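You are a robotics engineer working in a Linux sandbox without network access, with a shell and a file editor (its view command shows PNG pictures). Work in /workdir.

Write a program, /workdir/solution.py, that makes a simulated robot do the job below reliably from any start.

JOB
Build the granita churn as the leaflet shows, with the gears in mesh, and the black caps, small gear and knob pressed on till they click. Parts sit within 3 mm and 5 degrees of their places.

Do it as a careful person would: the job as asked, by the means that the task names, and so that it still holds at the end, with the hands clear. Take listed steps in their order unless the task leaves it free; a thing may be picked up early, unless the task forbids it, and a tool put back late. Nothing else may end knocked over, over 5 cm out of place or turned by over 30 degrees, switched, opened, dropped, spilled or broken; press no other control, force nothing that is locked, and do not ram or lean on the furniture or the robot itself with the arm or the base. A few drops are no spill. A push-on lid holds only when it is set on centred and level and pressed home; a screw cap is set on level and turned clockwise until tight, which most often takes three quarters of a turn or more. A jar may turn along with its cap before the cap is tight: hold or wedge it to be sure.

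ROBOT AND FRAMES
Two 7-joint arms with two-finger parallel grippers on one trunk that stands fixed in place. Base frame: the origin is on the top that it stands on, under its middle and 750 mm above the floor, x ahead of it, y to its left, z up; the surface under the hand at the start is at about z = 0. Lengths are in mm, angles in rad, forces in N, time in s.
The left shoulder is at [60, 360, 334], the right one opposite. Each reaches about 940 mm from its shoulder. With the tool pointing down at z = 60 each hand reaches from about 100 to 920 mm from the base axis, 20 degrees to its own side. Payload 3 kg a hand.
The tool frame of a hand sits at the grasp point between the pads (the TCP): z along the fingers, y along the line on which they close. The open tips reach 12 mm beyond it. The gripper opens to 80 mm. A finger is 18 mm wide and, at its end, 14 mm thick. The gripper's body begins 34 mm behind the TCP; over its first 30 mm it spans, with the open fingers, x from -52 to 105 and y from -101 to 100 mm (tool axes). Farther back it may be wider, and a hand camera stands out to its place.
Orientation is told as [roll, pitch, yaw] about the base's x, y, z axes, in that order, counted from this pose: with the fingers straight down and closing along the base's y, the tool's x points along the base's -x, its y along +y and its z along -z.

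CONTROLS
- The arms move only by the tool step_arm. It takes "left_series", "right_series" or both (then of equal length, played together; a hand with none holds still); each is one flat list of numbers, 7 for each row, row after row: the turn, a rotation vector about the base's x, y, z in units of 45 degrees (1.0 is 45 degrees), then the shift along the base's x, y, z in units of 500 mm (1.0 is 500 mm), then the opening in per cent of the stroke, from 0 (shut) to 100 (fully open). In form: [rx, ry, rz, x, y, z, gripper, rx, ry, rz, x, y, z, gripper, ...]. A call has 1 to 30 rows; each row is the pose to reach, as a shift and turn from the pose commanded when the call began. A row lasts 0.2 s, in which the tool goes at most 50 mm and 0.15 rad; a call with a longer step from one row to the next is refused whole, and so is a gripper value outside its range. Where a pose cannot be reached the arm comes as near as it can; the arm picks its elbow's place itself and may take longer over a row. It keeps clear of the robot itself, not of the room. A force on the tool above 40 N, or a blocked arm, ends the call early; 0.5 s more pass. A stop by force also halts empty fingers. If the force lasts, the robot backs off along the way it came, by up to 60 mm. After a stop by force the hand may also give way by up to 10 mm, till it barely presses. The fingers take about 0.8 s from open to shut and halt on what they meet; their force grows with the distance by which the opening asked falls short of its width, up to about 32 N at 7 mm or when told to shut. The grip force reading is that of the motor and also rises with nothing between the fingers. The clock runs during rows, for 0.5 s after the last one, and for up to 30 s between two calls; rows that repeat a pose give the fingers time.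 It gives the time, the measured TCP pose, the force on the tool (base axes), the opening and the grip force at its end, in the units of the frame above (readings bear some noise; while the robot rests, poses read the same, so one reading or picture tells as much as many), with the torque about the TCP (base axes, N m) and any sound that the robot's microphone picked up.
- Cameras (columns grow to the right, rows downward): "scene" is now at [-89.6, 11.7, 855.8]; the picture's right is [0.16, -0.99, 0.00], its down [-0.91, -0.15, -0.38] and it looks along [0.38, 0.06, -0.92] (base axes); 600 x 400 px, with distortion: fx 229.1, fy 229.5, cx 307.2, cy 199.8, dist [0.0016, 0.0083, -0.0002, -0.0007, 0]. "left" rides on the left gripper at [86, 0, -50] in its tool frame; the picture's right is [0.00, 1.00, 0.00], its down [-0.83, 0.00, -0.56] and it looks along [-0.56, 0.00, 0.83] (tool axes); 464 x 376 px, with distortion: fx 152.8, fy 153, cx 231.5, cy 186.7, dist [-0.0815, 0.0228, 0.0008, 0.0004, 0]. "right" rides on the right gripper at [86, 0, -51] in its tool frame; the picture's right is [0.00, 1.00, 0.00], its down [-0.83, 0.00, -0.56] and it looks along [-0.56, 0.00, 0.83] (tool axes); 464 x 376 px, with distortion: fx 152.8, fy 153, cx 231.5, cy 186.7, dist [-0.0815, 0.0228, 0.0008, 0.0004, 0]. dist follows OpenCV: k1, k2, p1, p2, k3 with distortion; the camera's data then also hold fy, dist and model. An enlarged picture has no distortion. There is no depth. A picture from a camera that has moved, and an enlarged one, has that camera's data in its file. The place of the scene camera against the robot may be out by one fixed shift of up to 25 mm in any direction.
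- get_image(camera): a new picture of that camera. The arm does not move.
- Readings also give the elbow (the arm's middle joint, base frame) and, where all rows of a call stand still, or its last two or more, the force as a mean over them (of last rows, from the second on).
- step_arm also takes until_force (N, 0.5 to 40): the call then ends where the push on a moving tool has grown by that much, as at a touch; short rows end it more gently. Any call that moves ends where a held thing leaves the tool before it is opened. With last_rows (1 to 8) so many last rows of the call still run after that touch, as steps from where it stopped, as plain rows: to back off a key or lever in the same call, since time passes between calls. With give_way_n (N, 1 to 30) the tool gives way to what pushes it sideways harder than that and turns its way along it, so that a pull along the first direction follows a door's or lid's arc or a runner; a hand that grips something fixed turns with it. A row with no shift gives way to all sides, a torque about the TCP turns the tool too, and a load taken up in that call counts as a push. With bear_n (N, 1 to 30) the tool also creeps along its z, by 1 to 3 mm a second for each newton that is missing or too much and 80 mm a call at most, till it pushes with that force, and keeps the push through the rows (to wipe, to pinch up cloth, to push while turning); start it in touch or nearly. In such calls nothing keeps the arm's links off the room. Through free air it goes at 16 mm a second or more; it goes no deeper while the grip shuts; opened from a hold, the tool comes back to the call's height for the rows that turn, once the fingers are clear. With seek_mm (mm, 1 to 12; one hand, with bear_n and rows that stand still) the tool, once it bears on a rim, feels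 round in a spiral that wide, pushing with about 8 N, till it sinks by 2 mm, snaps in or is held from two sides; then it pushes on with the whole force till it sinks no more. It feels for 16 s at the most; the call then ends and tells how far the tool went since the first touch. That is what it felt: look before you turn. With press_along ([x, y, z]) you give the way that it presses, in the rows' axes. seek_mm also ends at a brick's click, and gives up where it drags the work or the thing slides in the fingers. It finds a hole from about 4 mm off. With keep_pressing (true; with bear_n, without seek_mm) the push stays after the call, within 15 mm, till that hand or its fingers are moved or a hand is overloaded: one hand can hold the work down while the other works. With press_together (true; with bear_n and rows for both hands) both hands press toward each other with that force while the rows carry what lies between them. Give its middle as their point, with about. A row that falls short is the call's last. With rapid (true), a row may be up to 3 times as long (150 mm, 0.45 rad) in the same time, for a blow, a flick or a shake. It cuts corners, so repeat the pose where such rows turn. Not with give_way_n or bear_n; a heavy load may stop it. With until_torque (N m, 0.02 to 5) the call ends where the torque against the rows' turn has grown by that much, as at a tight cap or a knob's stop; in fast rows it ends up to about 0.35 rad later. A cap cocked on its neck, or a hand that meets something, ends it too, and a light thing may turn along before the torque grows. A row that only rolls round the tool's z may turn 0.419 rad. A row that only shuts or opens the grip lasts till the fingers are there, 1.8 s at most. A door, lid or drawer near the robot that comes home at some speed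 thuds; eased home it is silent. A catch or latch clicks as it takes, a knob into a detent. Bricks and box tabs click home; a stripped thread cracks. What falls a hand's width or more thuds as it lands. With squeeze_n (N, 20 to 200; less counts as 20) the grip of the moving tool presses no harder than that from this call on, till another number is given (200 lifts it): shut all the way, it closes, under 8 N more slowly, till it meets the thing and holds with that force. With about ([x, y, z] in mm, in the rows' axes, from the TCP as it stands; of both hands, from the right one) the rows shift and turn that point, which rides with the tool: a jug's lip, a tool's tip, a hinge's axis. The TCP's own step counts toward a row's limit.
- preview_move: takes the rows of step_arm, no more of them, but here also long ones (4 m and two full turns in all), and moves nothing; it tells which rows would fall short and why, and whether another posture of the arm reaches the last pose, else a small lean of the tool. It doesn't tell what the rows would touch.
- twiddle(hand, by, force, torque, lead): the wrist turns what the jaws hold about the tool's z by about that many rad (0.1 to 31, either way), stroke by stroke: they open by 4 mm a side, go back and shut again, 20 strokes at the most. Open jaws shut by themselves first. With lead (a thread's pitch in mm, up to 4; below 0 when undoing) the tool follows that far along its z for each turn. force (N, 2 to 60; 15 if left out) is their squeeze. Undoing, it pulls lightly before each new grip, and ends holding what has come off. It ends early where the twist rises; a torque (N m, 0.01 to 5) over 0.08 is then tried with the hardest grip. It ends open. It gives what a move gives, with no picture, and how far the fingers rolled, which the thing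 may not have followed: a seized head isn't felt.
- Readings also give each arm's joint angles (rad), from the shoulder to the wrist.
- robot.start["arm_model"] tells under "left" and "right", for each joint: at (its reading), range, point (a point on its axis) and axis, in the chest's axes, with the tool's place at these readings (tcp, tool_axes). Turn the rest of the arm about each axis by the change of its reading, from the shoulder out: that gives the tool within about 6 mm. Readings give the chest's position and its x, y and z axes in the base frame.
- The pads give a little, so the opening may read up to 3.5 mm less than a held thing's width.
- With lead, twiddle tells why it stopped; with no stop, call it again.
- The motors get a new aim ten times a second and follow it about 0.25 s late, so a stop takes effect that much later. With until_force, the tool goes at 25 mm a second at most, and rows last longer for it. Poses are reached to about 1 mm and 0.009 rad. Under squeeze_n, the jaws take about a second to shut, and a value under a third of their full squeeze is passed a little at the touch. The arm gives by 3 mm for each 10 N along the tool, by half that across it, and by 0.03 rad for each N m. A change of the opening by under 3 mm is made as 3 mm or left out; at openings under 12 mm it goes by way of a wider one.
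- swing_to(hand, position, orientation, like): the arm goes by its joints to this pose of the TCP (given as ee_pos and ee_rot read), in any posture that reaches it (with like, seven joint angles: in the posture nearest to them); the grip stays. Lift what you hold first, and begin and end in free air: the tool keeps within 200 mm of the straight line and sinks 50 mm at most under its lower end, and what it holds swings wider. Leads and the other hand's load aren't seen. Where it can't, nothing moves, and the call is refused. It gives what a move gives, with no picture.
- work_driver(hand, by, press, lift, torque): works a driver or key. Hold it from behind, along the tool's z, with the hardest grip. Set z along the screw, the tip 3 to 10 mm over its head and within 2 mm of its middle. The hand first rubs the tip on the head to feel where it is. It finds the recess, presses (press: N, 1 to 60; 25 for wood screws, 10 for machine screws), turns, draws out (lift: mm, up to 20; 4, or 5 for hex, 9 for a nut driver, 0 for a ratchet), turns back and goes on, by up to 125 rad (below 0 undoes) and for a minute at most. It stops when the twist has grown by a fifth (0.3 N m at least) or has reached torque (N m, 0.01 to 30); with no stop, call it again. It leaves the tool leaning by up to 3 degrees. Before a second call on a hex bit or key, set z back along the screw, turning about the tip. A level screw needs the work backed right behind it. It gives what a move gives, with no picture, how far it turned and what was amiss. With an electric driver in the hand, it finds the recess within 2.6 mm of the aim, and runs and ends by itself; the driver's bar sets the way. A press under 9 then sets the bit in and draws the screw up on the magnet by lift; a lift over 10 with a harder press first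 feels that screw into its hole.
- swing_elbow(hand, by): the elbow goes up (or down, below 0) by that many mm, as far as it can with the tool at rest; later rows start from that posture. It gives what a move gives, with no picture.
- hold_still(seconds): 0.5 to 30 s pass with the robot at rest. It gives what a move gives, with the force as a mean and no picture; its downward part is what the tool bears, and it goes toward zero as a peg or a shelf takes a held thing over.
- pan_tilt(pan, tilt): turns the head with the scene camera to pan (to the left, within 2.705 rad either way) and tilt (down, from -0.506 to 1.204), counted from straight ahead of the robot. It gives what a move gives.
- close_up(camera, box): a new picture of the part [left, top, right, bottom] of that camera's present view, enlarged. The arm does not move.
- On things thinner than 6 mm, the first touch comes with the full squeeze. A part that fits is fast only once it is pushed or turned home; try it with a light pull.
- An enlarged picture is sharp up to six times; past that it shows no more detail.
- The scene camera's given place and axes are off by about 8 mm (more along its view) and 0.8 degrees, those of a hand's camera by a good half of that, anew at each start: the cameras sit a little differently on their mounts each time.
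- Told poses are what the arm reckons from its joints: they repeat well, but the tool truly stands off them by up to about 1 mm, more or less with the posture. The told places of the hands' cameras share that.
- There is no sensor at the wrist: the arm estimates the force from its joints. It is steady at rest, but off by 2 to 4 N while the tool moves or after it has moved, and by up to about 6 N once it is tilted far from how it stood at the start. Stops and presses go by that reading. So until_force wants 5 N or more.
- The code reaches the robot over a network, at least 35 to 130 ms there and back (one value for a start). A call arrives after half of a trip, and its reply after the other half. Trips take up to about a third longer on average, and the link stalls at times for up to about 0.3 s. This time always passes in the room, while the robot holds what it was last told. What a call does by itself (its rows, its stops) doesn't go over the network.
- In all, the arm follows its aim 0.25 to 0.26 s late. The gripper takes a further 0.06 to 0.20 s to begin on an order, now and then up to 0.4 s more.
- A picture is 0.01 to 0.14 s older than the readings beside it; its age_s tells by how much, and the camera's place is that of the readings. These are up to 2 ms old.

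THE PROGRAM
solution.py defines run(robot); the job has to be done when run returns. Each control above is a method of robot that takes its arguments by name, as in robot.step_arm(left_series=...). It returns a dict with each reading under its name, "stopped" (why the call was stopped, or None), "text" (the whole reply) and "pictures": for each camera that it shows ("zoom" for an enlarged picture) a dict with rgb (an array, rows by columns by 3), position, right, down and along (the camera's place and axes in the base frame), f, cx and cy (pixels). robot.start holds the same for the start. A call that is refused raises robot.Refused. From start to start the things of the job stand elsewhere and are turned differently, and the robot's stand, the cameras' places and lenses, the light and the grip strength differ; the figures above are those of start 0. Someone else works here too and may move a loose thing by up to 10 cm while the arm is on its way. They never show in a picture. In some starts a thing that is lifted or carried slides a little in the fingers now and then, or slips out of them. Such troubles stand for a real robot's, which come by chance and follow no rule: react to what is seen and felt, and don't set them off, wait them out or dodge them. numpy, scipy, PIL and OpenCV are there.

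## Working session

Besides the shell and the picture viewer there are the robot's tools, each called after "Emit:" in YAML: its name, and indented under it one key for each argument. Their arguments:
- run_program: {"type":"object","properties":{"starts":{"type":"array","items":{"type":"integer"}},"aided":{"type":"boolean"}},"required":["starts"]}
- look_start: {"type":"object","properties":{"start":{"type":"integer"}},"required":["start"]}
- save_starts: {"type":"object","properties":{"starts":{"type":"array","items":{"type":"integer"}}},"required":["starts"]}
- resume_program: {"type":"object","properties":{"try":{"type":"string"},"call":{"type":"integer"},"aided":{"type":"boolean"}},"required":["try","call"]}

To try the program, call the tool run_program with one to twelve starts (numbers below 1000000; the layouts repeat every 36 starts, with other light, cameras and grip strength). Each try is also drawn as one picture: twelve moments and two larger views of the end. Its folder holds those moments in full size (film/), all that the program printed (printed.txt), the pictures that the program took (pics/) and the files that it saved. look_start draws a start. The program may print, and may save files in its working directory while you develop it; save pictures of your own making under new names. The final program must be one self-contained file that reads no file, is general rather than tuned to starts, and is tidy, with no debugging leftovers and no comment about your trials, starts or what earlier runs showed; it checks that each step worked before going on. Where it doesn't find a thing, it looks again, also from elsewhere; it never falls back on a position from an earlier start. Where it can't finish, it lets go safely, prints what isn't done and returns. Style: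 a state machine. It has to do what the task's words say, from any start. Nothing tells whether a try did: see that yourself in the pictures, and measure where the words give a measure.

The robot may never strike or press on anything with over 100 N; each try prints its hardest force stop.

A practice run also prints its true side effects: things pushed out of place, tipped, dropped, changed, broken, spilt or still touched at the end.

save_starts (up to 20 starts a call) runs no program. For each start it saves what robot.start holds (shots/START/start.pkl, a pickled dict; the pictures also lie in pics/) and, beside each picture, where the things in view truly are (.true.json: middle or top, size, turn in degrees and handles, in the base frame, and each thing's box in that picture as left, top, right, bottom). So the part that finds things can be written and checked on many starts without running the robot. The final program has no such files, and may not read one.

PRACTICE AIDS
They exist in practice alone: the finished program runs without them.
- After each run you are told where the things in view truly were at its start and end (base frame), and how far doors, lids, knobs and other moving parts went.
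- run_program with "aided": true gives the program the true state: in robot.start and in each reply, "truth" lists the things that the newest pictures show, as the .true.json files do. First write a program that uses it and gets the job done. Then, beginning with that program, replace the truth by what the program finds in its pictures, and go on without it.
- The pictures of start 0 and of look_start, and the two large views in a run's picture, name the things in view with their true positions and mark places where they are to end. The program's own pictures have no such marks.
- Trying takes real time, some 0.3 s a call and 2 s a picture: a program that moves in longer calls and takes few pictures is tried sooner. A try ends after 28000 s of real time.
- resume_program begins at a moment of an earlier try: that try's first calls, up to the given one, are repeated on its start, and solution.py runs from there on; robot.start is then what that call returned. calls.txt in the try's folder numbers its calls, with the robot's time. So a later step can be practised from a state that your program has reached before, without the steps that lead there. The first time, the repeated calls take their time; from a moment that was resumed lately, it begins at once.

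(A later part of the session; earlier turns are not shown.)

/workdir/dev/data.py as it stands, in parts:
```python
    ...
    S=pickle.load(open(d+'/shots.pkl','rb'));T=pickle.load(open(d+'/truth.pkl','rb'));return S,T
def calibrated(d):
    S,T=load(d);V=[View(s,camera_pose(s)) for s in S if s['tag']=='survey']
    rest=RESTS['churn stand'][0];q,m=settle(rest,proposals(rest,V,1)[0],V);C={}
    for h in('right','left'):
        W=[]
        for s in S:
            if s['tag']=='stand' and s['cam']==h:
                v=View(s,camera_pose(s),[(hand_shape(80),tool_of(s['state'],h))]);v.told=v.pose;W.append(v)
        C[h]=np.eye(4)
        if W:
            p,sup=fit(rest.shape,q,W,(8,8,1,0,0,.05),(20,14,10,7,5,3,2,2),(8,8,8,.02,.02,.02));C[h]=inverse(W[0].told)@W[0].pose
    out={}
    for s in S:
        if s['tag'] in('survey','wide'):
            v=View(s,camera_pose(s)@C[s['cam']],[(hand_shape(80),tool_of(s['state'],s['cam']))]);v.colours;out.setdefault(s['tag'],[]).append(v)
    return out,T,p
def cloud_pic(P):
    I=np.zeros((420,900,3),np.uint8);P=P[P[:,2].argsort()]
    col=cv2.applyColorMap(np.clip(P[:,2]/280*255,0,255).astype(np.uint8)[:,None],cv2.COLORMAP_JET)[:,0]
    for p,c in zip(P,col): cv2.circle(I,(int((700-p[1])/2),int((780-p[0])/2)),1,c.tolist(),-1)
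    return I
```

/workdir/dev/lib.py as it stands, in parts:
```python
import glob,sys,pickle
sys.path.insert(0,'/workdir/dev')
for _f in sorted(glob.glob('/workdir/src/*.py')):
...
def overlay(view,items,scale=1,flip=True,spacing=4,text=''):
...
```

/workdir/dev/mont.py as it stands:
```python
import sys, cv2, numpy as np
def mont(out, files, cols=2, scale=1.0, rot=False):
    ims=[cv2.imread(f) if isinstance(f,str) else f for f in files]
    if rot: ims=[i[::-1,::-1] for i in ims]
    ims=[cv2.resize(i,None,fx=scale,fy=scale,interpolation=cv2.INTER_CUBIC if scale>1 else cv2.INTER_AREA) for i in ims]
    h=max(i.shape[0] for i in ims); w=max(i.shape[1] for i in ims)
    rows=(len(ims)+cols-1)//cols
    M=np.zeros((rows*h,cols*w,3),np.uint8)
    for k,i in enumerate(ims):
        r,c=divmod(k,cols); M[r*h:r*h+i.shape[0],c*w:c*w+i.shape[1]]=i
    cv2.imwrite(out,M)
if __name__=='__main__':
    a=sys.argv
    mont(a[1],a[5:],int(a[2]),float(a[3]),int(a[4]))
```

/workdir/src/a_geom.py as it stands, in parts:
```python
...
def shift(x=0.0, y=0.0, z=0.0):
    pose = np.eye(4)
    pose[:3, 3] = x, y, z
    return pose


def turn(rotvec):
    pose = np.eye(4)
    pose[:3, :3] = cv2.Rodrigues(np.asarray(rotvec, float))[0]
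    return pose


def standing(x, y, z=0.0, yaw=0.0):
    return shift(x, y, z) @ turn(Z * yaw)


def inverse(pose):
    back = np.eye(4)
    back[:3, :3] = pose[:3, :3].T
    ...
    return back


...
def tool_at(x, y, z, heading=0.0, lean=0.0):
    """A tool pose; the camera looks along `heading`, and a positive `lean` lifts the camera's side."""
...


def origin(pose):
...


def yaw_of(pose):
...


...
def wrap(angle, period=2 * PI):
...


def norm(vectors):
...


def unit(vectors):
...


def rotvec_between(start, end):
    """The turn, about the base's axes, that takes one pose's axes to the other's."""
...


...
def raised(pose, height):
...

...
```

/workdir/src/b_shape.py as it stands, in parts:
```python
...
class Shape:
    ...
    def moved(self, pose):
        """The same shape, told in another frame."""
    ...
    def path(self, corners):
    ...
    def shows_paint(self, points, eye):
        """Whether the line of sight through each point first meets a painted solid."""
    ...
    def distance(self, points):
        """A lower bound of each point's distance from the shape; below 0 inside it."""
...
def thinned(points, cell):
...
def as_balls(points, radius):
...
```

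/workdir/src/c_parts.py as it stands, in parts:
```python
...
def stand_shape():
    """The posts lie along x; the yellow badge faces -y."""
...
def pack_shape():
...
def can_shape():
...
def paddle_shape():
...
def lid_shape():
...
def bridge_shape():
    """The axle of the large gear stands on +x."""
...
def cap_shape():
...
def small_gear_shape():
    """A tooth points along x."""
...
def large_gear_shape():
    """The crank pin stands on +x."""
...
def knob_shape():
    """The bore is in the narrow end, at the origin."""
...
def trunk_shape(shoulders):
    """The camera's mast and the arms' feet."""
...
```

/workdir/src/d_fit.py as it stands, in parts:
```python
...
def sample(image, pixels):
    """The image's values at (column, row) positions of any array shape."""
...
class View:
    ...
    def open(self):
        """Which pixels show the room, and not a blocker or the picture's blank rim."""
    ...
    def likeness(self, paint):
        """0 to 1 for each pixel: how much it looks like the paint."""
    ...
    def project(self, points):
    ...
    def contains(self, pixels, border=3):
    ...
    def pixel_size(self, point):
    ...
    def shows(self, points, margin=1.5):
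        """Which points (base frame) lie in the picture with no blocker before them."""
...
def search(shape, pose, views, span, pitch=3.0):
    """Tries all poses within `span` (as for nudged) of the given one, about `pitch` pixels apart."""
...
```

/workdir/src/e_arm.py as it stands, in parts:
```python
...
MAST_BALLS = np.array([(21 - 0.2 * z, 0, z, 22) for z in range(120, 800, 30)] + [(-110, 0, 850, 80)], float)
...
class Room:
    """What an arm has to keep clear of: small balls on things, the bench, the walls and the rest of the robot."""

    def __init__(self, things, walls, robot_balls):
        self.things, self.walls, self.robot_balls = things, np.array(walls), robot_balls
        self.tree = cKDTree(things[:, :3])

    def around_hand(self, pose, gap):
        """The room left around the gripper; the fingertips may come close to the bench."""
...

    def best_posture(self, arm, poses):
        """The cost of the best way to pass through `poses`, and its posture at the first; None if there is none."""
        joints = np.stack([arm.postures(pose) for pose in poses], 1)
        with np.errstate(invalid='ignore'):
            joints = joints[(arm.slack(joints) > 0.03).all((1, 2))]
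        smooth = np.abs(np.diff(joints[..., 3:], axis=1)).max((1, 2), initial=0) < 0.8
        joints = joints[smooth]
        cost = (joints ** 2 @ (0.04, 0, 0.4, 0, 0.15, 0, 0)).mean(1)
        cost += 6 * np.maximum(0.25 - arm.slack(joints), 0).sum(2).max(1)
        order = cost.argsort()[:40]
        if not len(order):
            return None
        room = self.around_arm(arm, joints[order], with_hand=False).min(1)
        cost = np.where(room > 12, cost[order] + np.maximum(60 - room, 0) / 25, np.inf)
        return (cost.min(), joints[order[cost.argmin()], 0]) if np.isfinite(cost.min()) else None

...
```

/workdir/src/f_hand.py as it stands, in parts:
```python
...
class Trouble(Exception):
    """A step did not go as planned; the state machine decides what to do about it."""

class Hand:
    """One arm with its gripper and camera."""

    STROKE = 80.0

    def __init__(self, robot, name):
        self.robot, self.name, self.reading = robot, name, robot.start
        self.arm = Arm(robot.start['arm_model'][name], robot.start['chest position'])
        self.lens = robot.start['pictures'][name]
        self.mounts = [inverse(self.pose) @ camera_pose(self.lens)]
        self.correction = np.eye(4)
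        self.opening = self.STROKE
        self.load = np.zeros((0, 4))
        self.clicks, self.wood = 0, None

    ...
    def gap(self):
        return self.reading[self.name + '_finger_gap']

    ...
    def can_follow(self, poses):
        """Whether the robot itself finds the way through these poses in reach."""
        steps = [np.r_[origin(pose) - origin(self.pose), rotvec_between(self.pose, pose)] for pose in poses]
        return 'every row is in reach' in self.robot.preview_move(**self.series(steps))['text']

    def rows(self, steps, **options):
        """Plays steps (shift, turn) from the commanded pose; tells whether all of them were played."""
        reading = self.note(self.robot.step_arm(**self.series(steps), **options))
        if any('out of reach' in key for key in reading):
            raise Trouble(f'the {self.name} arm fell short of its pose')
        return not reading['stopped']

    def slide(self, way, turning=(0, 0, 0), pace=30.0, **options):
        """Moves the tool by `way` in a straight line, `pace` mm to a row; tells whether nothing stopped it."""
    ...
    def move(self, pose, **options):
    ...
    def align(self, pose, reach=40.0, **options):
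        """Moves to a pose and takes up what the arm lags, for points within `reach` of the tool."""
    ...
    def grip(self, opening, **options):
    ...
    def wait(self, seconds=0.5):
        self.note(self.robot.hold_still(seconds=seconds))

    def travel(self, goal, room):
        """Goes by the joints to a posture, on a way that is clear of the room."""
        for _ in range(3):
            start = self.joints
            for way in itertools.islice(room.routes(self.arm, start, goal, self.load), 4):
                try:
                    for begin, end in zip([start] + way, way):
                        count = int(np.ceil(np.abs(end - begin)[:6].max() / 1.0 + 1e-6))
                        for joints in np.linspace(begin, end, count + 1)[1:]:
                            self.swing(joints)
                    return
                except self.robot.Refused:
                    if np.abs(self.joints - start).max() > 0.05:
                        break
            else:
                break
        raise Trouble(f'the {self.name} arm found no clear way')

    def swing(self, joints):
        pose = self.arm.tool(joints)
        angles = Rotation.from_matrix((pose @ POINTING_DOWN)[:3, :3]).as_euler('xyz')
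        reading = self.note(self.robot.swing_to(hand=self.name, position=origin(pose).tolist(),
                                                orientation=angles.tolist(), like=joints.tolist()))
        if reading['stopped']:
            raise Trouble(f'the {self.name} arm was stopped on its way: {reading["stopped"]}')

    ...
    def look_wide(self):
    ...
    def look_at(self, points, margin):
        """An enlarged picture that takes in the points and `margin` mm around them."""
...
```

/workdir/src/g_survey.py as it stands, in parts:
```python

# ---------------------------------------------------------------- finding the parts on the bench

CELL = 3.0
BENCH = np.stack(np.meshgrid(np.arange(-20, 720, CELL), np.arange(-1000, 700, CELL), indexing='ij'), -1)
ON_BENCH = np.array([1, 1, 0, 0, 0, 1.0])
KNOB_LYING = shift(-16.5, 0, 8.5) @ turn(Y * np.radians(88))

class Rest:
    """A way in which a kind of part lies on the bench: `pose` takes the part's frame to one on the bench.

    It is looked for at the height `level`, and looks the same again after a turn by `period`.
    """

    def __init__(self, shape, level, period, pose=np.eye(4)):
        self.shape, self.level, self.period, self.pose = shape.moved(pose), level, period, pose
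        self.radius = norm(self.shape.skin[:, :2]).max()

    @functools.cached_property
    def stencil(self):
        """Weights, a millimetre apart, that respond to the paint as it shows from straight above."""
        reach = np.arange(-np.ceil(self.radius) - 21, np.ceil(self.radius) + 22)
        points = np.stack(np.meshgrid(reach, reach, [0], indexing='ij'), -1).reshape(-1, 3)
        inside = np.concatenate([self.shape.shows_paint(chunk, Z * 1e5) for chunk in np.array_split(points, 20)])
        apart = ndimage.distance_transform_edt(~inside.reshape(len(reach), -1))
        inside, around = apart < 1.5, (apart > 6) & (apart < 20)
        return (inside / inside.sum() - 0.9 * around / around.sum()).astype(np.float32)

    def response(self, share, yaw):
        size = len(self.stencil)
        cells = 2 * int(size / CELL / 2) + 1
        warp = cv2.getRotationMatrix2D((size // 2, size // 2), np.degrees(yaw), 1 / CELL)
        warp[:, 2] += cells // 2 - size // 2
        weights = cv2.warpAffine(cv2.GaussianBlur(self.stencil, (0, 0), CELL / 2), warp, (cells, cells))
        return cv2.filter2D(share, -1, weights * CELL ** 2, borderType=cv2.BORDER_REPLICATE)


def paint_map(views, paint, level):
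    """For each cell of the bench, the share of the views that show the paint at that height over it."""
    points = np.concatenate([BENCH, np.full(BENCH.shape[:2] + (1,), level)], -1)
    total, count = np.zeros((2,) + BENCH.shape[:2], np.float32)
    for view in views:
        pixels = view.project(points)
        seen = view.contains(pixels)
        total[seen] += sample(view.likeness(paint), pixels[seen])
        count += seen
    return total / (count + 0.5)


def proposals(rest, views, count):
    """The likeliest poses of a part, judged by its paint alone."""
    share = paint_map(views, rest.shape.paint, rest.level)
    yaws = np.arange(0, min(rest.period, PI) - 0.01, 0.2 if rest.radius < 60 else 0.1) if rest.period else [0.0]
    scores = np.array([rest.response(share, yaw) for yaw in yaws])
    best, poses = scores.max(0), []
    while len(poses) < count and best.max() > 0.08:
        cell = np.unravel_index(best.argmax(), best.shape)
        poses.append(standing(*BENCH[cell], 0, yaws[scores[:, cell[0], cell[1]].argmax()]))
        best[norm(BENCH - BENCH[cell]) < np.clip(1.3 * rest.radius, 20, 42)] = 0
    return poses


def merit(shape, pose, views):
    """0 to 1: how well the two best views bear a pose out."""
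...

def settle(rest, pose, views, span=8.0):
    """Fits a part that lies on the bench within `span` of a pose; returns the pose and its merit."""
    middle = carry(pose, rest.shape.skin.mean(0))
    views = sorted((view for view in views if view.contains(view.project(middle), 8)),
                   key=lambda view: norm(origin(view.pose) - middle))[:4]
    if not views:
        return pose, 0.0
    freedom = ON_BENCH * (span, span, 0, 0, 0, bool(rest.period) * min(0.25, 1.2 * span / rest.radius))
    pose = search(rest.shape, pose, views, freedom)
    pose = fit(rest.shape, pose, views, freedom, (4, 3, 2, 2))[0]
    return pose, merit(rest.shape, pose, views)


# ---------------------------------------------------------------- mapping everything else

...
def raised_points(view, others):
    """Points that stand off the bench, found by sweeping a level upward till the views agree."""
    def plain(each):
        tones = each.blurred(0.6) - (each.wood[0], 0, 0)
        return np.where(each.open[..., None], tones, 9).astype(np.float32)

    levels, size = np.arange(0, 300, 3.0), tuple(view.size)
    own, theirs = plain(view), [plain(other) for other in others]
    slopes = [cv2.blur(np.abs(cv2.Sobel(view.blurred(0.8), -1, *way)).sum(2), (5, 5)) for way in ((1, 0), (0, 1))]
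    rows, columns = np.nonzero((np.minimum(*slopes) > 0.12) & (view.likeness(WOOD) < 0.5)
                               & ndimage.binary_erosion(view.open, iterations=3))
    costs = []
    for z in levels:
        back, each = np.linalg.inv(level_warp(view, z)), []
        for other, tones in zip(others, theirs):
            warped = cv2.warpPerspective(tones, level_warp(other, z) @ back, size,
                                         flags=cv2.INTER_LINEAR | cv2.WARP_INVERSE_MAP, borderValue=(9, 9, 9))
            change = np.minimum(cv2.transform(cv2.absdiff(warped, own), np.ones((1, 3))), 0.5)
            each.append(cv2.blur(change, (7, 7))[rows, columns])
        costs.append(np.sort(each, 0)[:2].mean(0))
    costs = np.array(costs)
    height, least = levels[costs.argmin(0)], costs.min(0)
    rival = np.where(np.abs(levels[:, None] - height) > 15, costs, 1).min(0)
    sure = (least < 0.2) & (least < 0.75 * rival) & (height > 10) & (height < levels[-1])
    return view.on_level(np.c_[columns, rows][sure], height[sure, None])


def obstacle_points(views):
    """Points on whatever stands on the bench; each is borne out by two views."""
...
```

```bash
cd /workdir && python3 - <<'E'
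s=open('src/g_survey.py').read()
head=s[:s.index("class Rest:")]
rest=s[s.index("class Rest:"):s.index("def paint_map")]
tail=s[s.index("def paint_map"):]
open('src/h_survey.py','w').write('''

# ---------------------------------------------------------------- finding the parts on the bench

'''+tail)
E
rm src/g_survey.py
cat > src/g_kit.py <<'E'


# ---------------------------------------------------------------- how the parts lie, are held and go together

CELL = 3.0
BENCH = np.stack(np.meshgrid(np.arange(-20, 790, CELL), np.arange(-1000, 790, CELL), indexing='ij'), -1)
PAD = np.array([(x, 0, z) for x in np.linspace(-9, 9, 19) for z in np.linspace(-7, 11.7, 19)])
LEANS = ((0.0, 0.0), (0.2, 0.5), (-0.2, 0.6), (0.4, 1.0), (-0.4, 1.2), (0.6, 1.8))

Grasp = collections.namedtuple('Grasp', 'pose width cost')


def pinches(width, tip, top, headings, leans=LEANS, x=0.0, y=0.0, cost=0.0):
    """Grasps with the fingertips at the height `tip`, and the pads, as far as they lie below `top`, around (x, y)."""
    grasps = []
    for heading, (lean, lean_cost) in itertools.product(headings, leans):
        pad = carry(tool_at(0, 0, 0, heading, lean), PAD)
        z = tip - pad[:, 2].min()
        middle = pad[pad[:, 2] + z < top].mean(0)
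        grasps.append(Grasp(tool_at(x - middle[0], y - middle[1], z, heading, lean), width, cost + lean_cost))
    return grasps


def spins(period):
    """The turns after which a thing is the same again; a period of 0 stands for a round thing."""
    return np.arange(0, 2 * PI - 0.01, period or PI / 12)


class Rest:
    """A way in which a part lies on the bench; `pose` is the part's pose in a frame on the bench below it.

    It is looked for at the height `level`. It is the same again after a turn by `period`,
    and nearly the same after one by `alike`.
    """

    def __init__(self, shape, level, period, grasps, alike=None, pose=np.eye(4)):
        self.shape, self.level, self.pose = shape.moved(pose), level, pose
        self.period, self.alike = period, alike or period
        self.grasps = sorted(grasps, key=lambda grasp: grasp.cost)
        self.radius = norm(self.shape.skin[:, :2]).max()

    @functools.cached_property
    def stencil(self):
        """Weights, a millimetre apart, that respond to the paint as it shows from straight above."""
        reach = np.arange(-np.ceil(self.radius) - 21, np.ceil(self.radius) + 22)
        points = np.stack(np.meshgrid(reach, reach, [0], indexing='ij'), -1).reshape(-1, 3)
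        inside = np.concatenate([self.shape.shows_paint(chunk, Z * 1e5) for chunk in np.array_split(points, 20)])
        apart = ndimage.distance_transform_edt(~inside.reshape(len(reach), -1))
        inside, around = apart < 1.5, (apart > 6) & (apart < 20)
        return (inside / inside.sum() - 0.9 * around / around.sum()).astype(np.float32)

    def response(self, share, yaw):
        size = len(self.stencil)
        cells = 2 * int(size / CELL / 2) + 1
        warp = cv2.getRotationMatrix2D((size // 2, size // 2), np.degrees(yaw), 1 / CELL)
        warp[:, 2] += cells // 2 - size // 2
        weights = cv2.warpAffine(cv2.GaussianBlur(self.stencil, (0, 0), CELL / 2), warp, (cells, cells))
        return cv2.filter2D(share, -1, weights * CELL ** 2, borderType=cv2.BORDER_REPLICATE)


# Built in, a part is the same again after a turn by `period`.
Kind = collections.namedtuple('Kind', 'name shape period rests')


def upright(name, shape, level, period, grasps, alike=None):
    return Kind(name, shape, period, [Rest(shape, level, period, grasps, alike)])


def knob_kind():
    """The knob lies on its side: a hand that leans one way takes it, and leans the other way to set it on."""
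    shape, lying = knob_shape(), shift(-16.5, 0, 8.5) @ turn(Y * np.radians(88))
    grasps = (pinches(18, 1.4, 15.6, [0], ((PI / 4, 0.0), (0.65, 0.4), (0.92, 0.6)), x=2.5)
              + pinches(18, 1.4, 15.6, [0, PI], LEANS[:5], cost=1.0))
    return Kind('knob', shape, 0, [Rest(shape, 9, 2 * PI, grasps, PI, lying)])


STAND = upright('stand', stand_shape(), 80, PI, [])
PACK = upright('chiller pack', pack_shape(), 80, PI,
               pinches(20, 81.5, 92, [0]) + pinches(66, 81.5, 92, [PI / 2], cost=0.2))
CAN = upright('can', can_shape(), 103, 0, pinches(2.1, 95.7, 105, [0, PI], y=40.9))
PADDLE = upright('paddle', paddle_shape(), 70, PI / 2, pinches(10, 110, 134, np.arange(4) * PI / 8))
LID = upright('lid', lid_shape(), 9, 0, pinches(28, 17, 27, [0]))
BRIDGE = upright('bridge', bridge_shape(), 6, 2 * PI,
                 pinches(30, 1.4, 9, [0, PI]) + pinches(30, 1.4, 9, [0, PI], x=25, cost=0.8)
                 + pinches(30, 1.4, 9, [0, PI], x=-25, cost=0.8), PI)
CAP = upright('cap', cap_shape(), 12, 0, pinches(20, 4, 16, [0]))
SMALL_GEAR = upright('small gear', small_gear_shape(), 10, PI / 6, pinches(17, 13.2, 20.5, [0, PI / 12]))
LARGE_GEAR = upright('large gear', large_gear_shape(), 8, 2 * PI,
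                     pinches(51, 1.6, 11, CRANK_TO_TOOTH + PI / 24 + spins(PI / 12)), PI / 12)
KNOB = knob_kind()

# The leaflet's steps. A part goes to the place `at` on its `base`, at the height `z` and the turn `yaw`
# in the stand's frame. It first meets something `lead` mm above that, and is pressed home with `push` N.
Step = collections.namedtuple('Step', 'kind base at z yaw lead push clicks')
STEPS = (
    [Step(PACK, STAND, carry(pose, -Y * SLOT_Y)[:2], FLOOR_Z, yaw_of(pose), 79, 7, False) for pose in QUARTERS]
    + [Step(CAN, STAND, (0, 0), FLOOR_Z, 0, 94, 7, False),
       Step(PADDLE, CAN, (0, 0), 16, 0, 96, 7, False),
       Step(LID, PADDLE, (0, 0), 104, 0, 62, 12, False),
       Step(BRIDGE, STAND, (0, 0), BRIDGE_Z, 0, 25, 10, False)]
    + [Step(CAP, STAND, (side * POST_X, 0), 149.5, 0, 14, 28, True) for side in (1, -1)]
    + [Step(SMALL_GEAR, PADDLE, (0, 0), 150.5, np.radians(11.4), 15, 28, True),
       Step(LARGE_GEAR, BRIDGE, (AXLE_X, 0), 150.5, -PI / 2, 16, 7, False),
       Step(KNOB, LARGE_GEAR, (CRANK_RADIUS, 0), 162.5, 0, 14, 28, True)])


class Part:
    """A part of the kit. Its pose is told in the frame of its `holder`: the bench (None), a hand or the stand."""

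    def __init__(self, kind, rest, spot):
        self.kind, self.shape = kind, kind.shape
        self.lay(rest, spot)

    def lay(self, rest, spot):
        self.rest, self.holder, self.local = rest, None, spot @ rest.pose

    def attach(self, holder, pose):
        self.holder, self.local = holder, inverse(holder.pose) @ pose

    @property
    def pose(self):
        return self.local if self.holder is None else self.holder.pose @ self.local

    @property
    def spot(self):
        return self.pose @ inverse(self.rest.pose)

    @property
    def skin(self):
        return carry(self.pose, self.shape.skin)


# ---------------------------------------------------------------- choosing a grasp and the ways to and from it

# The poses of a way lead from free air down to the `end`-th of the poses that were on offer.
Way = collections.namedtuple('Way', 'cost poses posture end')
NEAR = 35.0


def opening_for(grasp):
    return min(Hand.STROKE, grasp.width + 14)


def tightness(room):
    return 2.5 * np.exp(-room / 7) if room > 1.5 else np.inf


def best_way(room, arm, ends, gap, rise, load, bound):
    """The cheapest way down to one of the `ends` (cost, tool pose), with `load` (points) in the hand on part of it."""
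    best = None
    for index, (cost, end) in sorted(enumerate(ends), key=lambda each: each[1][0]):
        if cost >= bound:
            break
        trunk = np.array([(0, 0), arm.shoulder[:2], arm.shoulder[:2] * (1, -1)])
        outward = min(origin(end)[:2] - trunk, key=norm)
        for drift in (0, 70) if norm(outward) < 240 else (0,):
            near, hover = raised(end, NEAR), shift(*drift * unit(outward), rise) @ end
            found = room.best_posture(arm, [hover, near, end], bound - cost - drift / 300)
            passed = [shift(*(origin(hover) - origin(near)) * share) @ near for share in np.linspace(0, 1, 6)]
            if found and (norm(outward) >= 240 or all(
                    room.around_hand(pose, gap) > 6 and room.around_trunk(carry(pose, load)) > 5 for pose in passed)):
                bound = cost + drift / 300 + found[0]
                best = Way(bound, [hover, near, end], found[1], index)
    return best
E
python3 - <<'E'
s=open('/workdir/src/e_arm.py').read()
s=s.replace('''    def best_posture(self, arm, poses):
        """The cost of the best way to pass through `poses`, and its posture at the first; None if there is none."""''','''    def around_trunk(self, points):
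        return self.trunk.distance(points).min()

    def best_posture(self, arm, poses, bound=np.inf):
        """The cost of the best way through `poses`, and its posture at the first; None if none is within `bound`."""''')
s=s.replace('''        order = cost.argsort()[:40]
''','''        order = cost.argsort()[:min(40, (cost < bound).sum())]
''').replace("if np.isfinite(cost.min()) else None","if cost.min() < bound else None")
s=s.replace('''    def __init__(self, things, walls, robot_balls):
        self.things, self.walls, self.robot_balls = things, np.array(walls), robot_balls
        self.tree = cKDTree(things[:, :3])
''','''    def __init__(self, things, walls, trunk, robot_balls):
        self.things = np.vstack([things, as_balls(trunk.skin, 4.0)])
        self.walls, self.trunk, self.robot_balls = np.array(walls), trunk, robot_balls
        self.tree = cKDTree(self.things[:, :3])
''')
open('/workdir/src/e_arm.py','w').write(s)

s=open('/workdir/src/h_survey.py').read()
s=s.replace("yaws = np.arange(0, min(rest.period, PI) - 0.01, 0.2 if rest.radius < 60 else 0.1) if rest.period else [0.0]",
"yaws = np.arange(0, min(rest.alike, PI), 0.2 if rest.radius < 60 else 0.1) if rest.alike > 1 else [0.0]")
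old=s[s.index("def settle("):s.index("# ---------------------------------------------------------------- mapping")]
new='''def settle(rest, spot, views, span=8.0):
    """Fits a part that lies on the bench within `span` of a spot; returns the true spot and its merit."""
    shape, middle = rest.shape, carry(spot, rest.shape.skin.mean(0))
    views = sorted((view for view in views if view.contains(view.project(middle), 8)),
                   key=lambda view: norm(origin(view.pose) - middle))[:4]
    if not views:
        return spot, 0.0
    freedom = np.array([span, span, 0, 0, 0, min(0.25, 1.2 * span / rest.radius) * (rest.alike > 1)])
    spot = fit(shape, search(shape, spot, views, freedom), views, freedom, (4, 3, 2, 2))[0]
    if 0 < rest.alike < 1 and views[0].pixel_size(middle) < 0.8:
        freedom = np.array([1, 1, 0, 0, 0, rest.alike / 2])
        spot = fit(shape, search(shape, spot, views, freedom, 1.5), views, freedom, (3, 2, 2))[0]
    spots = [spot @ turn(Z * yaw) for yaw in np.arange(0.0, rest.period - 0.01, rest.alike)] if rest.period else [spot]
    if len(spots) == 2:
        spots[1] = fit(shape, spots[1], views, freedom, (5, 3, 2, 2))[0]
    merits = [merit(shape, each, views) for each in spots]
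    return spots[np.argmax(merits)], max(merits)


def candidates(kind, views, count):
    """The (merit, rest, spot) at which a kind of part may lie, the best first."""
    found = [(mark, rest, spot) for rest in kind.rests
             for spot, mark in (settle(rest, guess, views) for guess in proposals(rest, views, count + 4))]
    return sorted(found, key=lambda each: -each[0])


def overlap(a, b):
    return a.shape.distance(carry(inverse(a.pose), b.skin)).min() < -2


def badge_side(pose, views):
    """Above 0 if the stand's yellow badge shows on the pose's -y side, below 0 if on the other; 0 if unseen."""
    vote = 0.0
    for side, view in itertools.product((1, -1), views):
        points = carry(pose, [(x, -74 * side, 43 + z) for x in (-8, 0, 8) for z in (-8, 0, 8)])
        facing = unit(origin(view.pose) - points[4]) @ pose[:3, 1] * -side
        if facing > 0.15 and view.shows(points).all():
            yellow, teal = (sample(view.likeness(paint), view.project(points)).mean() for paint in (YELLOW, TEAL))
            vote += side * facing * (2 * yellow - teal)
    return vote


'''
s=s.replace(old,new)
s=s.replace("levels, size = np.arange(0, 300, 3.0)","levels, size = np.arange(0, 300, 4.0)")
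s+='''

def bench_limits(views):
    """How far the bench was seen to reach ahead and to the left; walls may begin there."""
    wooden = ndimage.binary_opening(paint_map(views, WOOD, 0) > 0.4, iterations=5)
    labels = ndimage.label(wooden)[0]
    return BENCH[labels == np.bincount(labels[wooden]).argmax()].max(0)


def clutter(points, parts):
    """Balls on the things that are not parts of the kit.

    The cameras miss thin upright pieces, so a low thing of some size is taken to be as tall as the can.
    """
    points = points[cKDTree(np.vstack([part.skin for part in parts])).query(points)[0] > 14]
    cells = np.round((points[:, :2] - BENCH[0, 0]) / 8).astype(int)
    keep = ((cells >= 0) & (cells < 250)).all(1)
    heights = np.zeros((250, 250))
    np.maximum.at(heights, tuple(cells[keep].T), points[keep, 2])
    labels, count = ndimage.label(ndimage.binary_dilation(heights > 0))
    balls = [np.zeros((0, 3))]
    for label in range(1, count + 1):
        footprint = ndimage.binary_erosion(ndimage.binary_fill_holes(labels == label))
        tall = np.percentile(heights[footprint], 90) > 150
        for cell in np.argwhere(footprint) if footprint.sum() >= 12 else []:
            top = heights[tuple(cell)] if tall else max(heights[tuple(cell)], 100)
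            balls.append([(*(BENCH[0, 0] + 8 * cell), z) for z in np.arange(top, 0, -10)[:3 if tall else None]])
    return as_balls(np.vstack([each for each in balls if len(each)] or balls), 6.0)
'''
open('/workdir/src/h_survey.py','w').write(s)
E
cat > src/i_churn.py <<'E'


# ---------------------------------------------------------------- the state machine

STATIONS = {'right': [(240, -880), (420, -770), (240, -660), (420, -550), (240, -440), (420, -330), (240, -220),
                      (420, -110), (190, -50)],
            'left': [(190, 130), (420, 110), (270, 250), (420, 330), (240, 440)]}
SURVEY_HEIGHT, BELOW_FINGERS = 400.0, (100, 0, 364, 214)
PARKED = {'right': tool_at(260, -580, 450), 'left': tool_at(230, 490, 460)}
FOUND = 0.45

Plan = collections.namedtuple('Plan', 'cost hand grasp part_pose fetch bring target')


class Churn:
    """Each state is a method that does its share of the job and returns the next state."""

    def __init__(self, robot):
        self.robot = robot
        self.hands = [Hand(robot, name) for name in ('right', 'left')]
        self.trunk = trunk_shape([hand.arm.shoulder for hand in self.hands])
        self.parks = {}
        self.stand, self.parts, self.built = None, [], []
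        self.part = self.plan = None
        self.setbacks = 0
        unexplored = BENCH[::8, ::8].reshape(-1, 2)
        self.clutter = as_balls(np.c_[unexplored, np.where(unexplored[:, 0] > 400, 250, 150)], 12.0)
        self.walls = np.array([740.0, 700.0])

    def run(self):
        state = self.rise
        while state:
            try:
                state = state()
            except (Trouble, self.robot.Refused) as trouble:
                print(f'{state.__name__}: {trouble}')
                self.setbacks += 1
                state = None if state == self.give_up else self.recover if self.setbacks < 12 else self.give_up

    # ------------------------------------------------------------ helpers: moving about

    @property
    def step(self):
        return STEPS[len(self.built)]

    def other(self, hand):
        return self.hands[hand is self.hands[0]]

    def room(self, hand, without=None, parked=True):
        """What a hand must keep clear of, with the other arm parked or where it is."""
        other = self.other(hand)
        parts = [part for part in self.parts if part is not without and part.holder not in self.hands]
        things = np.vstack([self.clutter] + [as_balls(part.skin, 0.0) for part in parts])
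        links = other.arm.balls(self.parks[other.name] if parked else other.joints)
        return Room(things, self.walls, self.trunk, np.vstack([MAST_BALLS, other.arm.column, links]))

    def go(self, hand, posture):
        """Takes a hand to a posture, once the other arm is out of the way."""
        self.park(self.other(hand))
        hand.travel(posture, self.room(hand))

    def park(self, hand):
        if norm(origin(hand.pose) - origin(PARKED[hand.name])) > 20:
            hand.travel(self.parks[hand.name], self.room(hand, parked=False))

    def visit(self, hand, poses, count):
        """Takes the hand to as many of the poses as it can reach, up to `count`; yields at each."""
        room = self.room(hand)
        for pose in poses:
            found = room.around_hand(pose, hand.gap) > 15 and room.best_posture(hand.arm, [pose], 3.0)
            if found and count > 0:
                try:
                    self.go(hand, found[1])
                except NoWay:
                    continue
                count -= 1
                yield pose

    # ------------------------------------------------------------ helpers: looking

    def screened(self, views, part):
        """The views, with the hand and all the other parts as what may hide `part`."""
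        for view in views:
            view.blockers[1:] = [(other.shape, other.pose) for other in self.parts if other is not part
                                 and norm(origin(other.pose) - origin(part.pose)) < 250]
        return views

    def look(self, hand, part, margin):
        return self.screened([hand.look_at(part.skin[::20], margin)], part)[0]

    def sight_loose(self, hand, part, span):
        """Takes a close look at a part on the bench and updates its pose; tells whether it is there."""
        spot, mark = settle(part.rest, part.spot, [self.look(hand, part, span + 6)], span)
        if mark > FOUND:
            part.lay(part.rest, spot)
        return mark > FOUND

    def sight_stand(self, views):
        """Updates the stand's pose, and so those of the parts in it."""
        stand, views = self.stand, self.screened(views, self.stand)
        for span in (3, 10, 30):
            freedom = (span, span, 0, 0, 0, span / 120)
            pose = stand.pose if span == 3 else search(stand.shape, stand.pose, views, freedom)
            pose, support = fit(stand.shape, pose, views, freedom)
            if support > 0.62:
                stand.local = pose
                return
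        raise Trouble('the stand is not where it was')

    def fit_load(self, view, part, freedom, wide=False):
        """The pose of a held part in the tool's frame, as the view shows it, and its support."""
        shape, tool = part.shape.moved(part.local), view.tool
        if wide:
            tool = search(shape, tool, [view], freedom)
        tool, support = fit(shape, tool, [view], freedom, (10, 6, 4, 3, 2, 2))
        return inverse(view.tool) @ tool @ part.local, support

    def sight_load(self, hand, part):
        """Follows a held part that may have slid in the fingers."""
        if hand.gap < self.plan.grasp.width - 5:
            raise Trouble(f'the {part.kind.name} has left the fingers')
        view = self.look(hand, part, 8)
        seen, support = self.fit_load(view, part, (1.5, 0.5, 1.5, 0.02, 0.04, 0.01))
        if support < 0.8 * self.clarity:
            seen, support = max((seen, support), self.fit_load(view, part, (8, 0, 8, 0, 0.15, 0), True),
                                key=lambda each: each[1])
        if support < 0.6 * self.clarity:
            raise Trouble(f'the {part.kind.name} does not show in the fingers')
        part.local = seen @ self.bias

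    # ------------------------------------------------------------ helpers: planning

    def seat(self):
        """The pose that the present step's part is to have."""
        step = self.step
        base = next((part.local for part in self.built if part.kind is step.base), np.eye(4))
        return self.stand.pose @ standing(*carry(base, (*step.at, 0))[:2], step.z, step.yaw)

    def seat_turns(self):
        """The (cost, turn) pairs with which the present step's part may sit on its seat."""
        if self.step.kind is not LARGE_GEAR:
            return [(0.0, yaw) for yaw in spins(self.step.kind.period)]
        small, seat = self.built[-1].pose, self.seat()
        across = np.arctan2(*(origin(seat) - origin(small))[1::-1])
        meshing = across - CRANK_TO_TOOTH - (yaw_of(small) + PI / 12 - across) / 2
        first = wrap(meshing - yaw_of(seat), PI / 12)
        return [(0.0 if yaw == 0 else 1.5, first + yaw) for yaw in spins(PI / 12)]

    def best_plan(self, part, targets, rise, hands):
        """The cheapest way to take a part from the bench to one of the `targets` (cost, pose)."""
        rooms = {hand: self.room(hand, without=part) for hand in hands}
        room, best, bound = rooms[hands[0]], None, 9.0
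        for grasp in part.rest.grasps:
            if grasp.cost + 0.4 >= bound:
                break
            gap, hold = opening_for(grasp), inverse(part.rest.pose) @ grasp.pose
            poses = [part.spot @ turn(Z * yaw) @ part.rest.pose for yaw in spins(part.rest.period)]
            load = carry(inverse(hold), part.shape.skin[::8])
            picks = [(tightness(room.around_hand(pose @ hold, gap)), pose @ hold) for pose in poses]
            places = [(cost + tightness(room.around_hand(pose @ hold, grasp.width + 8)), pose @ hold)
                      for cost, pose in targets]
            for hand in hands:
                cost = grasp.cost + (0.3 if self.plan and hand is not self.plan.hand else 0)
                fetch = best_way(rooms[hand], hand.arm, picks, gap, 130, load, bound - cost)
                bring = fetch and best_way(rooms[hand], hand.arm, places, gap, rise, load, bound - cost - fetch.cost)
                if bring:
                    bound = cost + fetch.cost + bring.cost
                    best = Plan(bound, hand, grasp, poses[fetch.end], fetch, bring, targets[bring.end][1])
        return best

    def plan_to_seat(self, part):
        targets = [(cost, self.seat() @ turn(Z * yaw)) for cost, yaw in self.seat_turns()]
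        return self.best_plan(part, targets, max(70, 205 - self.step.z), [hand for hand in self.hands if hand.aimed])

    # ------------------------------------------------------------ states: getting to know the bench

    def rise(self):
        for hand in self.hands:
            hand.move(raised(hand.pose, max(0, SURVEY_HEIGHT - hand.pose[2, 3])))
            free = Room(self.clutter, self.walls, self.trunk, MAST_BALLS)
            self.parks[hand.name] = free.best_posture(hand.arm, [PARKED[hand.name]])[1]
        return self.survey

    def survey(self):
        self.close_views, self.wide_views = [], []
        for hand in self.hands:
            stations = [tool_at(x, y, SURVEY_HEIGHT) for x, y in STATIONS[hand.name]]
            views = []
            for _ in self.visit(hand, stations, len(stations)):
                views.append(hand.look(BELOW_FINGERS))
                self.wide_views.append(hand.look_wide())
            hand.wood = np.median([view.wood for view in views if view.colours], 0)
            self.close_views += views
        self.walls = bench_limits(self.wide_views) - 5
        return self.find_stand

    def find_stand(self):
        found = candidates(STAND, self.close_views, 0)
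        if not found or found[0][0] < FOUND:
            raise Trouble('the stand is not to be seen')
        self.stand = Part(STAND, *found[0][1:])
        self.parts = [self.stand]
        return self.calibrate

    def calibrate(self):
        """Finds how each camera truly sits on its hand, from views all round the stand."""
        stand, seen = self.stand, []
        x, y, _ = origin(stand.pose)
        for hand in reversed(self.hands):
            ahead = np.arctan2(y - hand.arm.shoulder[1], x - hand.arm.shoulder[0])
            poses = [standing(x, y, z, ahead + hand.arm.side * heading) @ tool_at(forward, 0, 0, 0, lean)
                     for heading, z, forward, lean in ((-1.6, 290, 10, 0), (-0.6, 330, 130, 0.3), (0.3, 300, -110, -0.4),
                                                       (1.3, 290, 10, 0), (2.6, 290, 10, 0), (0, 340, -250, -0.6),
                                                       (0, 400, 0, 0), (0.4, 420, -330, -0.6))]
            views = [self.look(hand, stand, 15) for _ in self.visit(hand, poses, 5)]
            for offset in np.vstack([0 * X, 4 * np.eye(3), -4 * np.eye(3)]) if len(views) > 1 else []:
                for view in views:
                    view.pose = view.told @ shift(*offset)
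                pose, support = fit(stand.shape, stand.pose, views, (8, 8, 1, 0, 0, 0.05), (20, 14, 10, 7, 5, 3, 2, 2),
                                    (8, 8, 8, 0.02, 0.02, 0.02))
                if support > 0.75:
                    hand.correction, hand.aimed = inverse(views[0].told) @ views[0].pose, True
                    stand.local, seen = pose, seen + views
                    break
        if not seen:
            raise Trouble('the cameras could not be calibrated on the stand')
        for view in self.close_views + self.wide_views:
            view.pose = view.told @ view.hand.correction
        vote = badge_side(stand.pose, seen + self.close_views)
        if abs(vote) < 0.1:
            raise Trouble('the badge on the stand is not to be seen')
        stand.local = stand.pose @ turn(Z * PI * (vote < 0))
        return self.map_bench

    def map_bench(self):
        for kind in (PACK, CAN, PADDLE, LID, BRIDGE, LARGE_GEAR, CAP, SMALL_GEAR, KNOB):
            self.detect(kind, self.close_views)
        self.clutter = clutter(obstacle_points(self.wide_views), self.parts)
        return self.choose

    def detect(self, kind, views):
        """Adds the parts of a kind that are still missing, as far as the views show them."""
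        missing = sum(step.kind is kind for step in STEPS) - sum(part.kind is kind for part in self.parts)
        for mark, rest, spot in candidates(kind, views, missing):
            part = Part(kind, rest, spot)
            if missing and mark > FOUND and not any(overlap(other, part) for other in self.parts):
                self.parts.append(part)
                missing -= 1

    # ------------------------------------------------------------ states: fetching a part

    def choose(self):
        if len(self.built) == len(STEPS):
            return self.finish
        loose = [part for part in self.parts if part.kind is self.step.kind and part.holder is None]
        for part in sorted(loose, key=lambda part: part is not self.part):
            plan = self.plan_to_seat(part)
            if plan:
                self.part, self.plan, part.local = part, plan, plan.part_pose
                self.spin = wrap(yaw_of(plan.target) - yaw_of(self.seat()))
                return self.approach
        raise Trouble(f'there is no way to take the {self.step.kind.name}')

    def approach(self):
        part, plan, hand = self.part, self.plan, self.plan.hand
        self.go(hand, plan.fetch.posture)
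        hand.grip(Hand.STROKE)
        if not self.sight_loose(hand, part, 8):
            raise Trouble(f'the {part.kind.name} is not where it was')
        shifted = norm(part.skin - carry(plan.part_pose, part.shape.skin)).max()
        return self.choose if shifted > 4 else self.grasp

    def grasp(self):
        part, plan, hand = self.part, self.plan, self.plan.hand
        hand.grip(opening_for(plan.grasp))
        if not hand.can_follow(plan.fetch.poses[1:]):
            raise Trouble(f'the {hand.name} arm cannot reach down to the {part.kind.name}')
        hand.move(raised(part.spot @ plan.grasp.pose, NEAR))
        if not self.sight_loose(hand, part, 2):
            raise Trouble(f'the {part.kind.name} is not where it was')
        pose = part.spot @ plan.grasp.pose
        hand.move(raised(pose, 4), pace=6, until_force=8)
        hand.align(pose)
        hand.grip(0)
        if not -4 < hand.gap - plan.grasp.width < 2:
            raise Trouble(f'the fingers did not close on the {part.kind.name} as they should')
        view = self.look(hand, part, 8)
        x, _, z = carry(inverse(view.tool), origin(pose))
        part.holder = hand
        part.local = shift(x, 0, z) @ turn(Y * (rotvec_between(view.tool, pose) @ pose[:3, 1])) @ inverse(pose) @ part.local
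        seen, self.clarity = self.fit_load(view, part, (1.5, 0.5, 1.5, 0.02, 0.04, 0.01))
        self.bias = inverse(seen) @ part.local
        hand.load = as_balls(thinned(carry(part.local, part.shape.skin), 20), 12.0)
        return self.carry

    def carry(self):
        part, plan, hand = self.part, self.plan, self.plan.hand
        for pose in plan.fetch.poses[1::-1]:
            hand.move(pose, pace=20)
        self.sight_load(hand, part)
        self.go(hand, plan.bring.posture)
        return self.insert

    # ------------------------------------------------------------ states: building it in

    def over_seat(self, height):
        """The tool's pose with the held part that high over its seat."""
        return raised(self.seat() @ turn(Z * self.spin), height) @ inverse(self.part.local)

    def insert(self):
        part, step, hand = self.part, self.step, self.plan.hand
        for height in (step.lead + 14, step.lead + 2.5):
            self.sight_load(hand, part)
            self.sight_stand([self.look(hand, self.stand, 10)])
            hand.align(self.over_seat(height), part.rest.radius + 40)
        clicks = hand.clicks
        if hand.slide(-Z * 12, pace=1.5, until_force=7):
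            hand.slide(-Z * max(0, self.height() - 5), pace=4, until_force=7)
        if self.height() > (10 if step.clicks else 7):
            raise Trouble(f'the {part.kind.name} did not go in')
        hand.slide(-Z * (self.height() + 3 + 0.4 * step.push), pace=1.2, until_force=step.push)
        self.clicked = hand.clicks > clicks
        return self.release

    def height(self):
        return self.part.pose[2, 3] - self.seat()[2, 3]

    def release(self):
        part, plan, hand = self.part, self.plan, self.plan.hand
        part.attach(self.stand, self.seat() @ turn(Z * self.spin))
        hand.grip(plan.grasp.width + 8)
        hand.load = np.zeros((0, 4))
        hand.move(raised(hand.pose, max(60, 240 - hand.pose[2, 3])), pace=15)
        return self.check

    def check(self):
        part, hand = self.part, self.plan.hand
        hand.grip(Hand.STROKE)
        x, y, _ = origin(part.pose)
        heading = yaw_of(hand.pose @ POINTING_DOWN)
        poses = [tool_at(x, y, 260, heading + turned) for turned in (0, 1.2, -1.2, 2.4, -2.4)]
        views, closer = [], []
        for _ in self.visit(hand, poses, 2):
            views.append(self.look(hand, self.stand, 10))
            closer.append(self.look(hand, part, 12))
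        self.sight_stand(views)
        freedom = (2, 2, 4, 0, 0, 0.05 * bool(part.kind.period))
        pose, support = fit(part.shape, part.pose, self.screened(closer, part), freedom)
        self.report = (origin(inverse(part.pose) @ pose), support)
        part.attach(self.stand, pose)
        self.built.append(part)
        self.setbacks = 0
        return self.choose

    # ------------------------------------------------------------ states: trouble and the end

    def recover(self):
        return self.give_up

    def give_up(self):
        print('Not done:', ', '.join(step.kind.name for step in STEPS[len(self.built):]))

    def finish(self):
        for hand in self.hands:
            self.park(hand)
        print('The churn is built.')


def run(robot):
    Churn(robot).run()
E
python3 - <<'E'
s=open('/workdir/src/f_hand.py').read()
s=s.replace('''class Hand:
''','''class NoWay(Trouble):
    """An arm found no clear way to where it should go."""


class Hand:
''',1).replace("raise Trouble(f'the {self.name} arm found no clear way')","raise NoWay(f'the {self.name} arm found no clear way')")
s=s.replace("        self.correction = np.eye(4)\n","        self.correction, self.aimed = np.eye(4), False\n")
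open('/workdir/src/f_hand.py','w').write(s)
E
cat > dev/debug.py <<'E'
"""Development wrapper: logs, overlays and checkpoints around the state machine."""
import sys,os,time,glob,pickle,traceback,copy
sys.path.insert(0,'/workdir/dev')
import lib
from lib import *
np.set_printoptions(precision=2,suppress=True,linewidth=200)
STATES='rise survey find_stand calibrate map_bench choose approach grasp carry insert release check press recover give_up finish set_down seek_part seek_stand review redo'.split()
LOG=[];G={'n':0,'clock':0,'state':'','truth':[]}
def log(*a):
    with open('log.txt','a') as f: print(f"{G['clock']:6.1f}",*a,file=f)
def p6(T): return np.r_[origin(T),np.degrees(Rotation.from_matrix(T[:3,:3]).as_euler('xyz'))].round(2)
class Proxy:
    def __init__(s,r): s._r=r;s.start=r.start;s.Refused=r.Refused
    def __getattr__(s,name):
        f=getattr(s._r,name)
        def call(**k):
            try: r=f(**k)
            except s.Refused as e: log('   REFUSED',name,str(e)[:200]);raise
            G['n']+=1
            if 'clock' in r: G['clock']=r['clock']
            if r.get('truth'): G['truth']=r['truth']
            if name in('step_arm','swing_to','hold_still'):
                h=k.get('hand') or ('left' if 'left_series' in k else 'right')
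                ser=k.get(h+'_series');opt={a:b for a,b in k.items() if a not in(h+'_series','hand','position','orientation','like')}
                extra={a:b for a,b in r.items() if not a.startswith(('left_','right_','chest','head','truth','text','pictures','clock','stopped'))}
                log('  ',name[:5],h[0],(len(ser)//7,(np.array(ser[-4:-1])*500).round(1).tolist(),round(ser[-1]*.8)) if ser else '',opt or '','->',r[h+'_ee_pos'],'F',r[h+'_force'],'gap',r[h+'_finger_gap'],str(r['stopped'] or '')[:150],extra or '')
            elif name=='preview_move' and 'every row' not in r['text']: log('   preview',r['text'][:300])
            return r
        return call
def save(view,items,text):
    os.makedirs('dbg',exist_ok=True)
    cv2.imwrite(f"dbg/{G['clock']:06.1f}_{len(os.listdir('dbg')):03d}_{G['state']}.jpg",overlay(view,items,text=text),[cv2.IMWRITE_JPEG_QUALITY,92])
_fit=lib.fit
def fit_(shape,pose,views,freedom,*a,**k):
    p,s=_fit(shape,pose,views,freedom,*a,**k)
    if sys._getframe(1).f_code.co_name!='settle':
        d=inverse(pose)@p;log('     fit',sys._getframe(1).f_code.co_name,p6(d),round(s,2))
        for v in views[:2]: save(v,[(shape,p)],f"{G['clock']:.0f} {G['state']} {s:.2f}")
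    return p,s
lib.fit=fit_
_settle=lib.settle
def settle_(rest,spot,views,span=8.0):
    p,m=_settle(rest,spot,views,span)
    if sys._getframe(1).f_code.co_name=='sight_loose':
        log('     settle',p6(inverse(spot)@p)[[0,1,5]],'at',p6(p)[[0,1,5]],round(m,2));save(views[0],[(rest.shape,p)],f"{G['clock']:.0f} {G['state']} {m:.2f}")
    return p,m
lib.settle=settle_
_cand=lib.candidates
def cand_(kind,views,count):
    f=_cand(kind,views,count);log('     cand',kind.name,[(round(m,2),kind.rests.index(r),p6(s)[[0,1,5]].round().astype(int).tolist()) for m,r,s in f[:count+2]]);return f
lib.candidates=cand_
KINDS={k.name:k for k in vars(lib).values() if isinstance(k,Kind)}
class P(pickle.Pickler):
    def persistent_id(s,o):
        if isinstance(o,Proxy): return 'robot'
        if isinstance(o,View): return 'none'
        if isinstance(o,Kind): return ('kind',o.name)
        if isinstance(o,(Rest,Shape)):
            for k in KINDS.values():
                if o is k.shape: return ('shape',k.name)
                for i,r in enumerate(k.rests):
                    if o is r: return ('rest',k.name,i)
            if isinstance(o,Shape): return 'trunk'
class U(pickle.Unpickler):
    def persistent_load(s,i):
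        if i=='robot': return s.robot
        if i=='none': return None
        if i=='trunk': return trunk_shape([(60,-360,334),(60,360,334)])
        k=KINDS[i[1]];return k if i[0]=='kind' else k.shape if i[0]=='shape' else k.rests[i[2]]
def wrapstate(name):
    f=getattr(Churn,name)
    def g(self):
        G['state']=name;t=time.process_time()
        log('STATE',name,len(self.built),self.part.kind.name if self.part else '','calls',G['n'])
        if name in('choose','insert','check','carry','recover') and self.parts[1:]:
            os.makedirs('ck',exist_ok=True)
            with open(f"ck/{G['n']:04d}_{name}.pkl",'wb') as o: P(o).dump((G['n'],G['clock'],name,self))
        try: r=f(self)
        except (Trouble,self.robot.Refused) as e: log('TROUBLE',e);raise
        if name=='choose' and self.plan:
            pl=self.plan;log('     plan',self.part.kind.name,pl.hand.name,'cost',round(pl.cost,2),'grasp',round(pl.grasp.width),pl.grasp.cost,'fetch',round(pl.fetch.cost,2),p6(pl.fetch.poses[2]@POINTING_DOWN),'bring',round(pl.bring.cost,2),p6(pl.bring.poses[2]@POINTING_DOWN),'cpu',round(time.process_time()-t,1))
        if name=='calibrate': log('     stand',p6(self.stand.pose),[p6(h.correction) for h in self.hands],'walls',self.walls)
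        if name=='check': log('     local',self.part.kind.name,p6(self.part.local))
        if name=='map_bench':
            from data import cloud_pic
            cv2.imwrite('cloud.png',cloud_pic(np.vstack([self.clutter[:,:3]]+[p.skin for p in self.parts])))
        return r
    g.__name__=name;setattr(Churn,name,g)
for n in STATES:
    if hasattr(Churn,n): wrapstate(n)
def run(robot):
    robot=Proxy(robot);t=time.time()
    try:
        if robot.start.get('clock',1)==0 and 'arm_model' in robot.start: Churn(robot).run()
        else:
            u=U(open(open('/workdir/dev/resume.txt').read().strip(),'rb'));u.robot=robot
            G['n'],G['clock'],name,c=u.load();print('resumed',G['clock'],robot.start.get('clock'))
            first=getattr(c,name);c.rise=first;c.run()
    except Exception: traceback.print_exc(file=sys.stdout,limit=-4)
    print('real',round(time.time()-t),'cpu',round(time.process_time()))
E
sed -i '/^RESTS=/d' dev/data.py; sed -i "s/RESTS\['churn stand'\]\[0\]/STAND.rests[0]/" dev/data.py
cat > solution.py <<'E'
import sys; sys.path.insert(0,'/workdir/dev')
from debug import run
E
cd /tmp && time python3 -c "
import sys; sys.path.insert(0,'/workdir/dev')
import debug"
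```

```text
real	0m0.601s
user	0m0.624s
sys	0m0.079s
```

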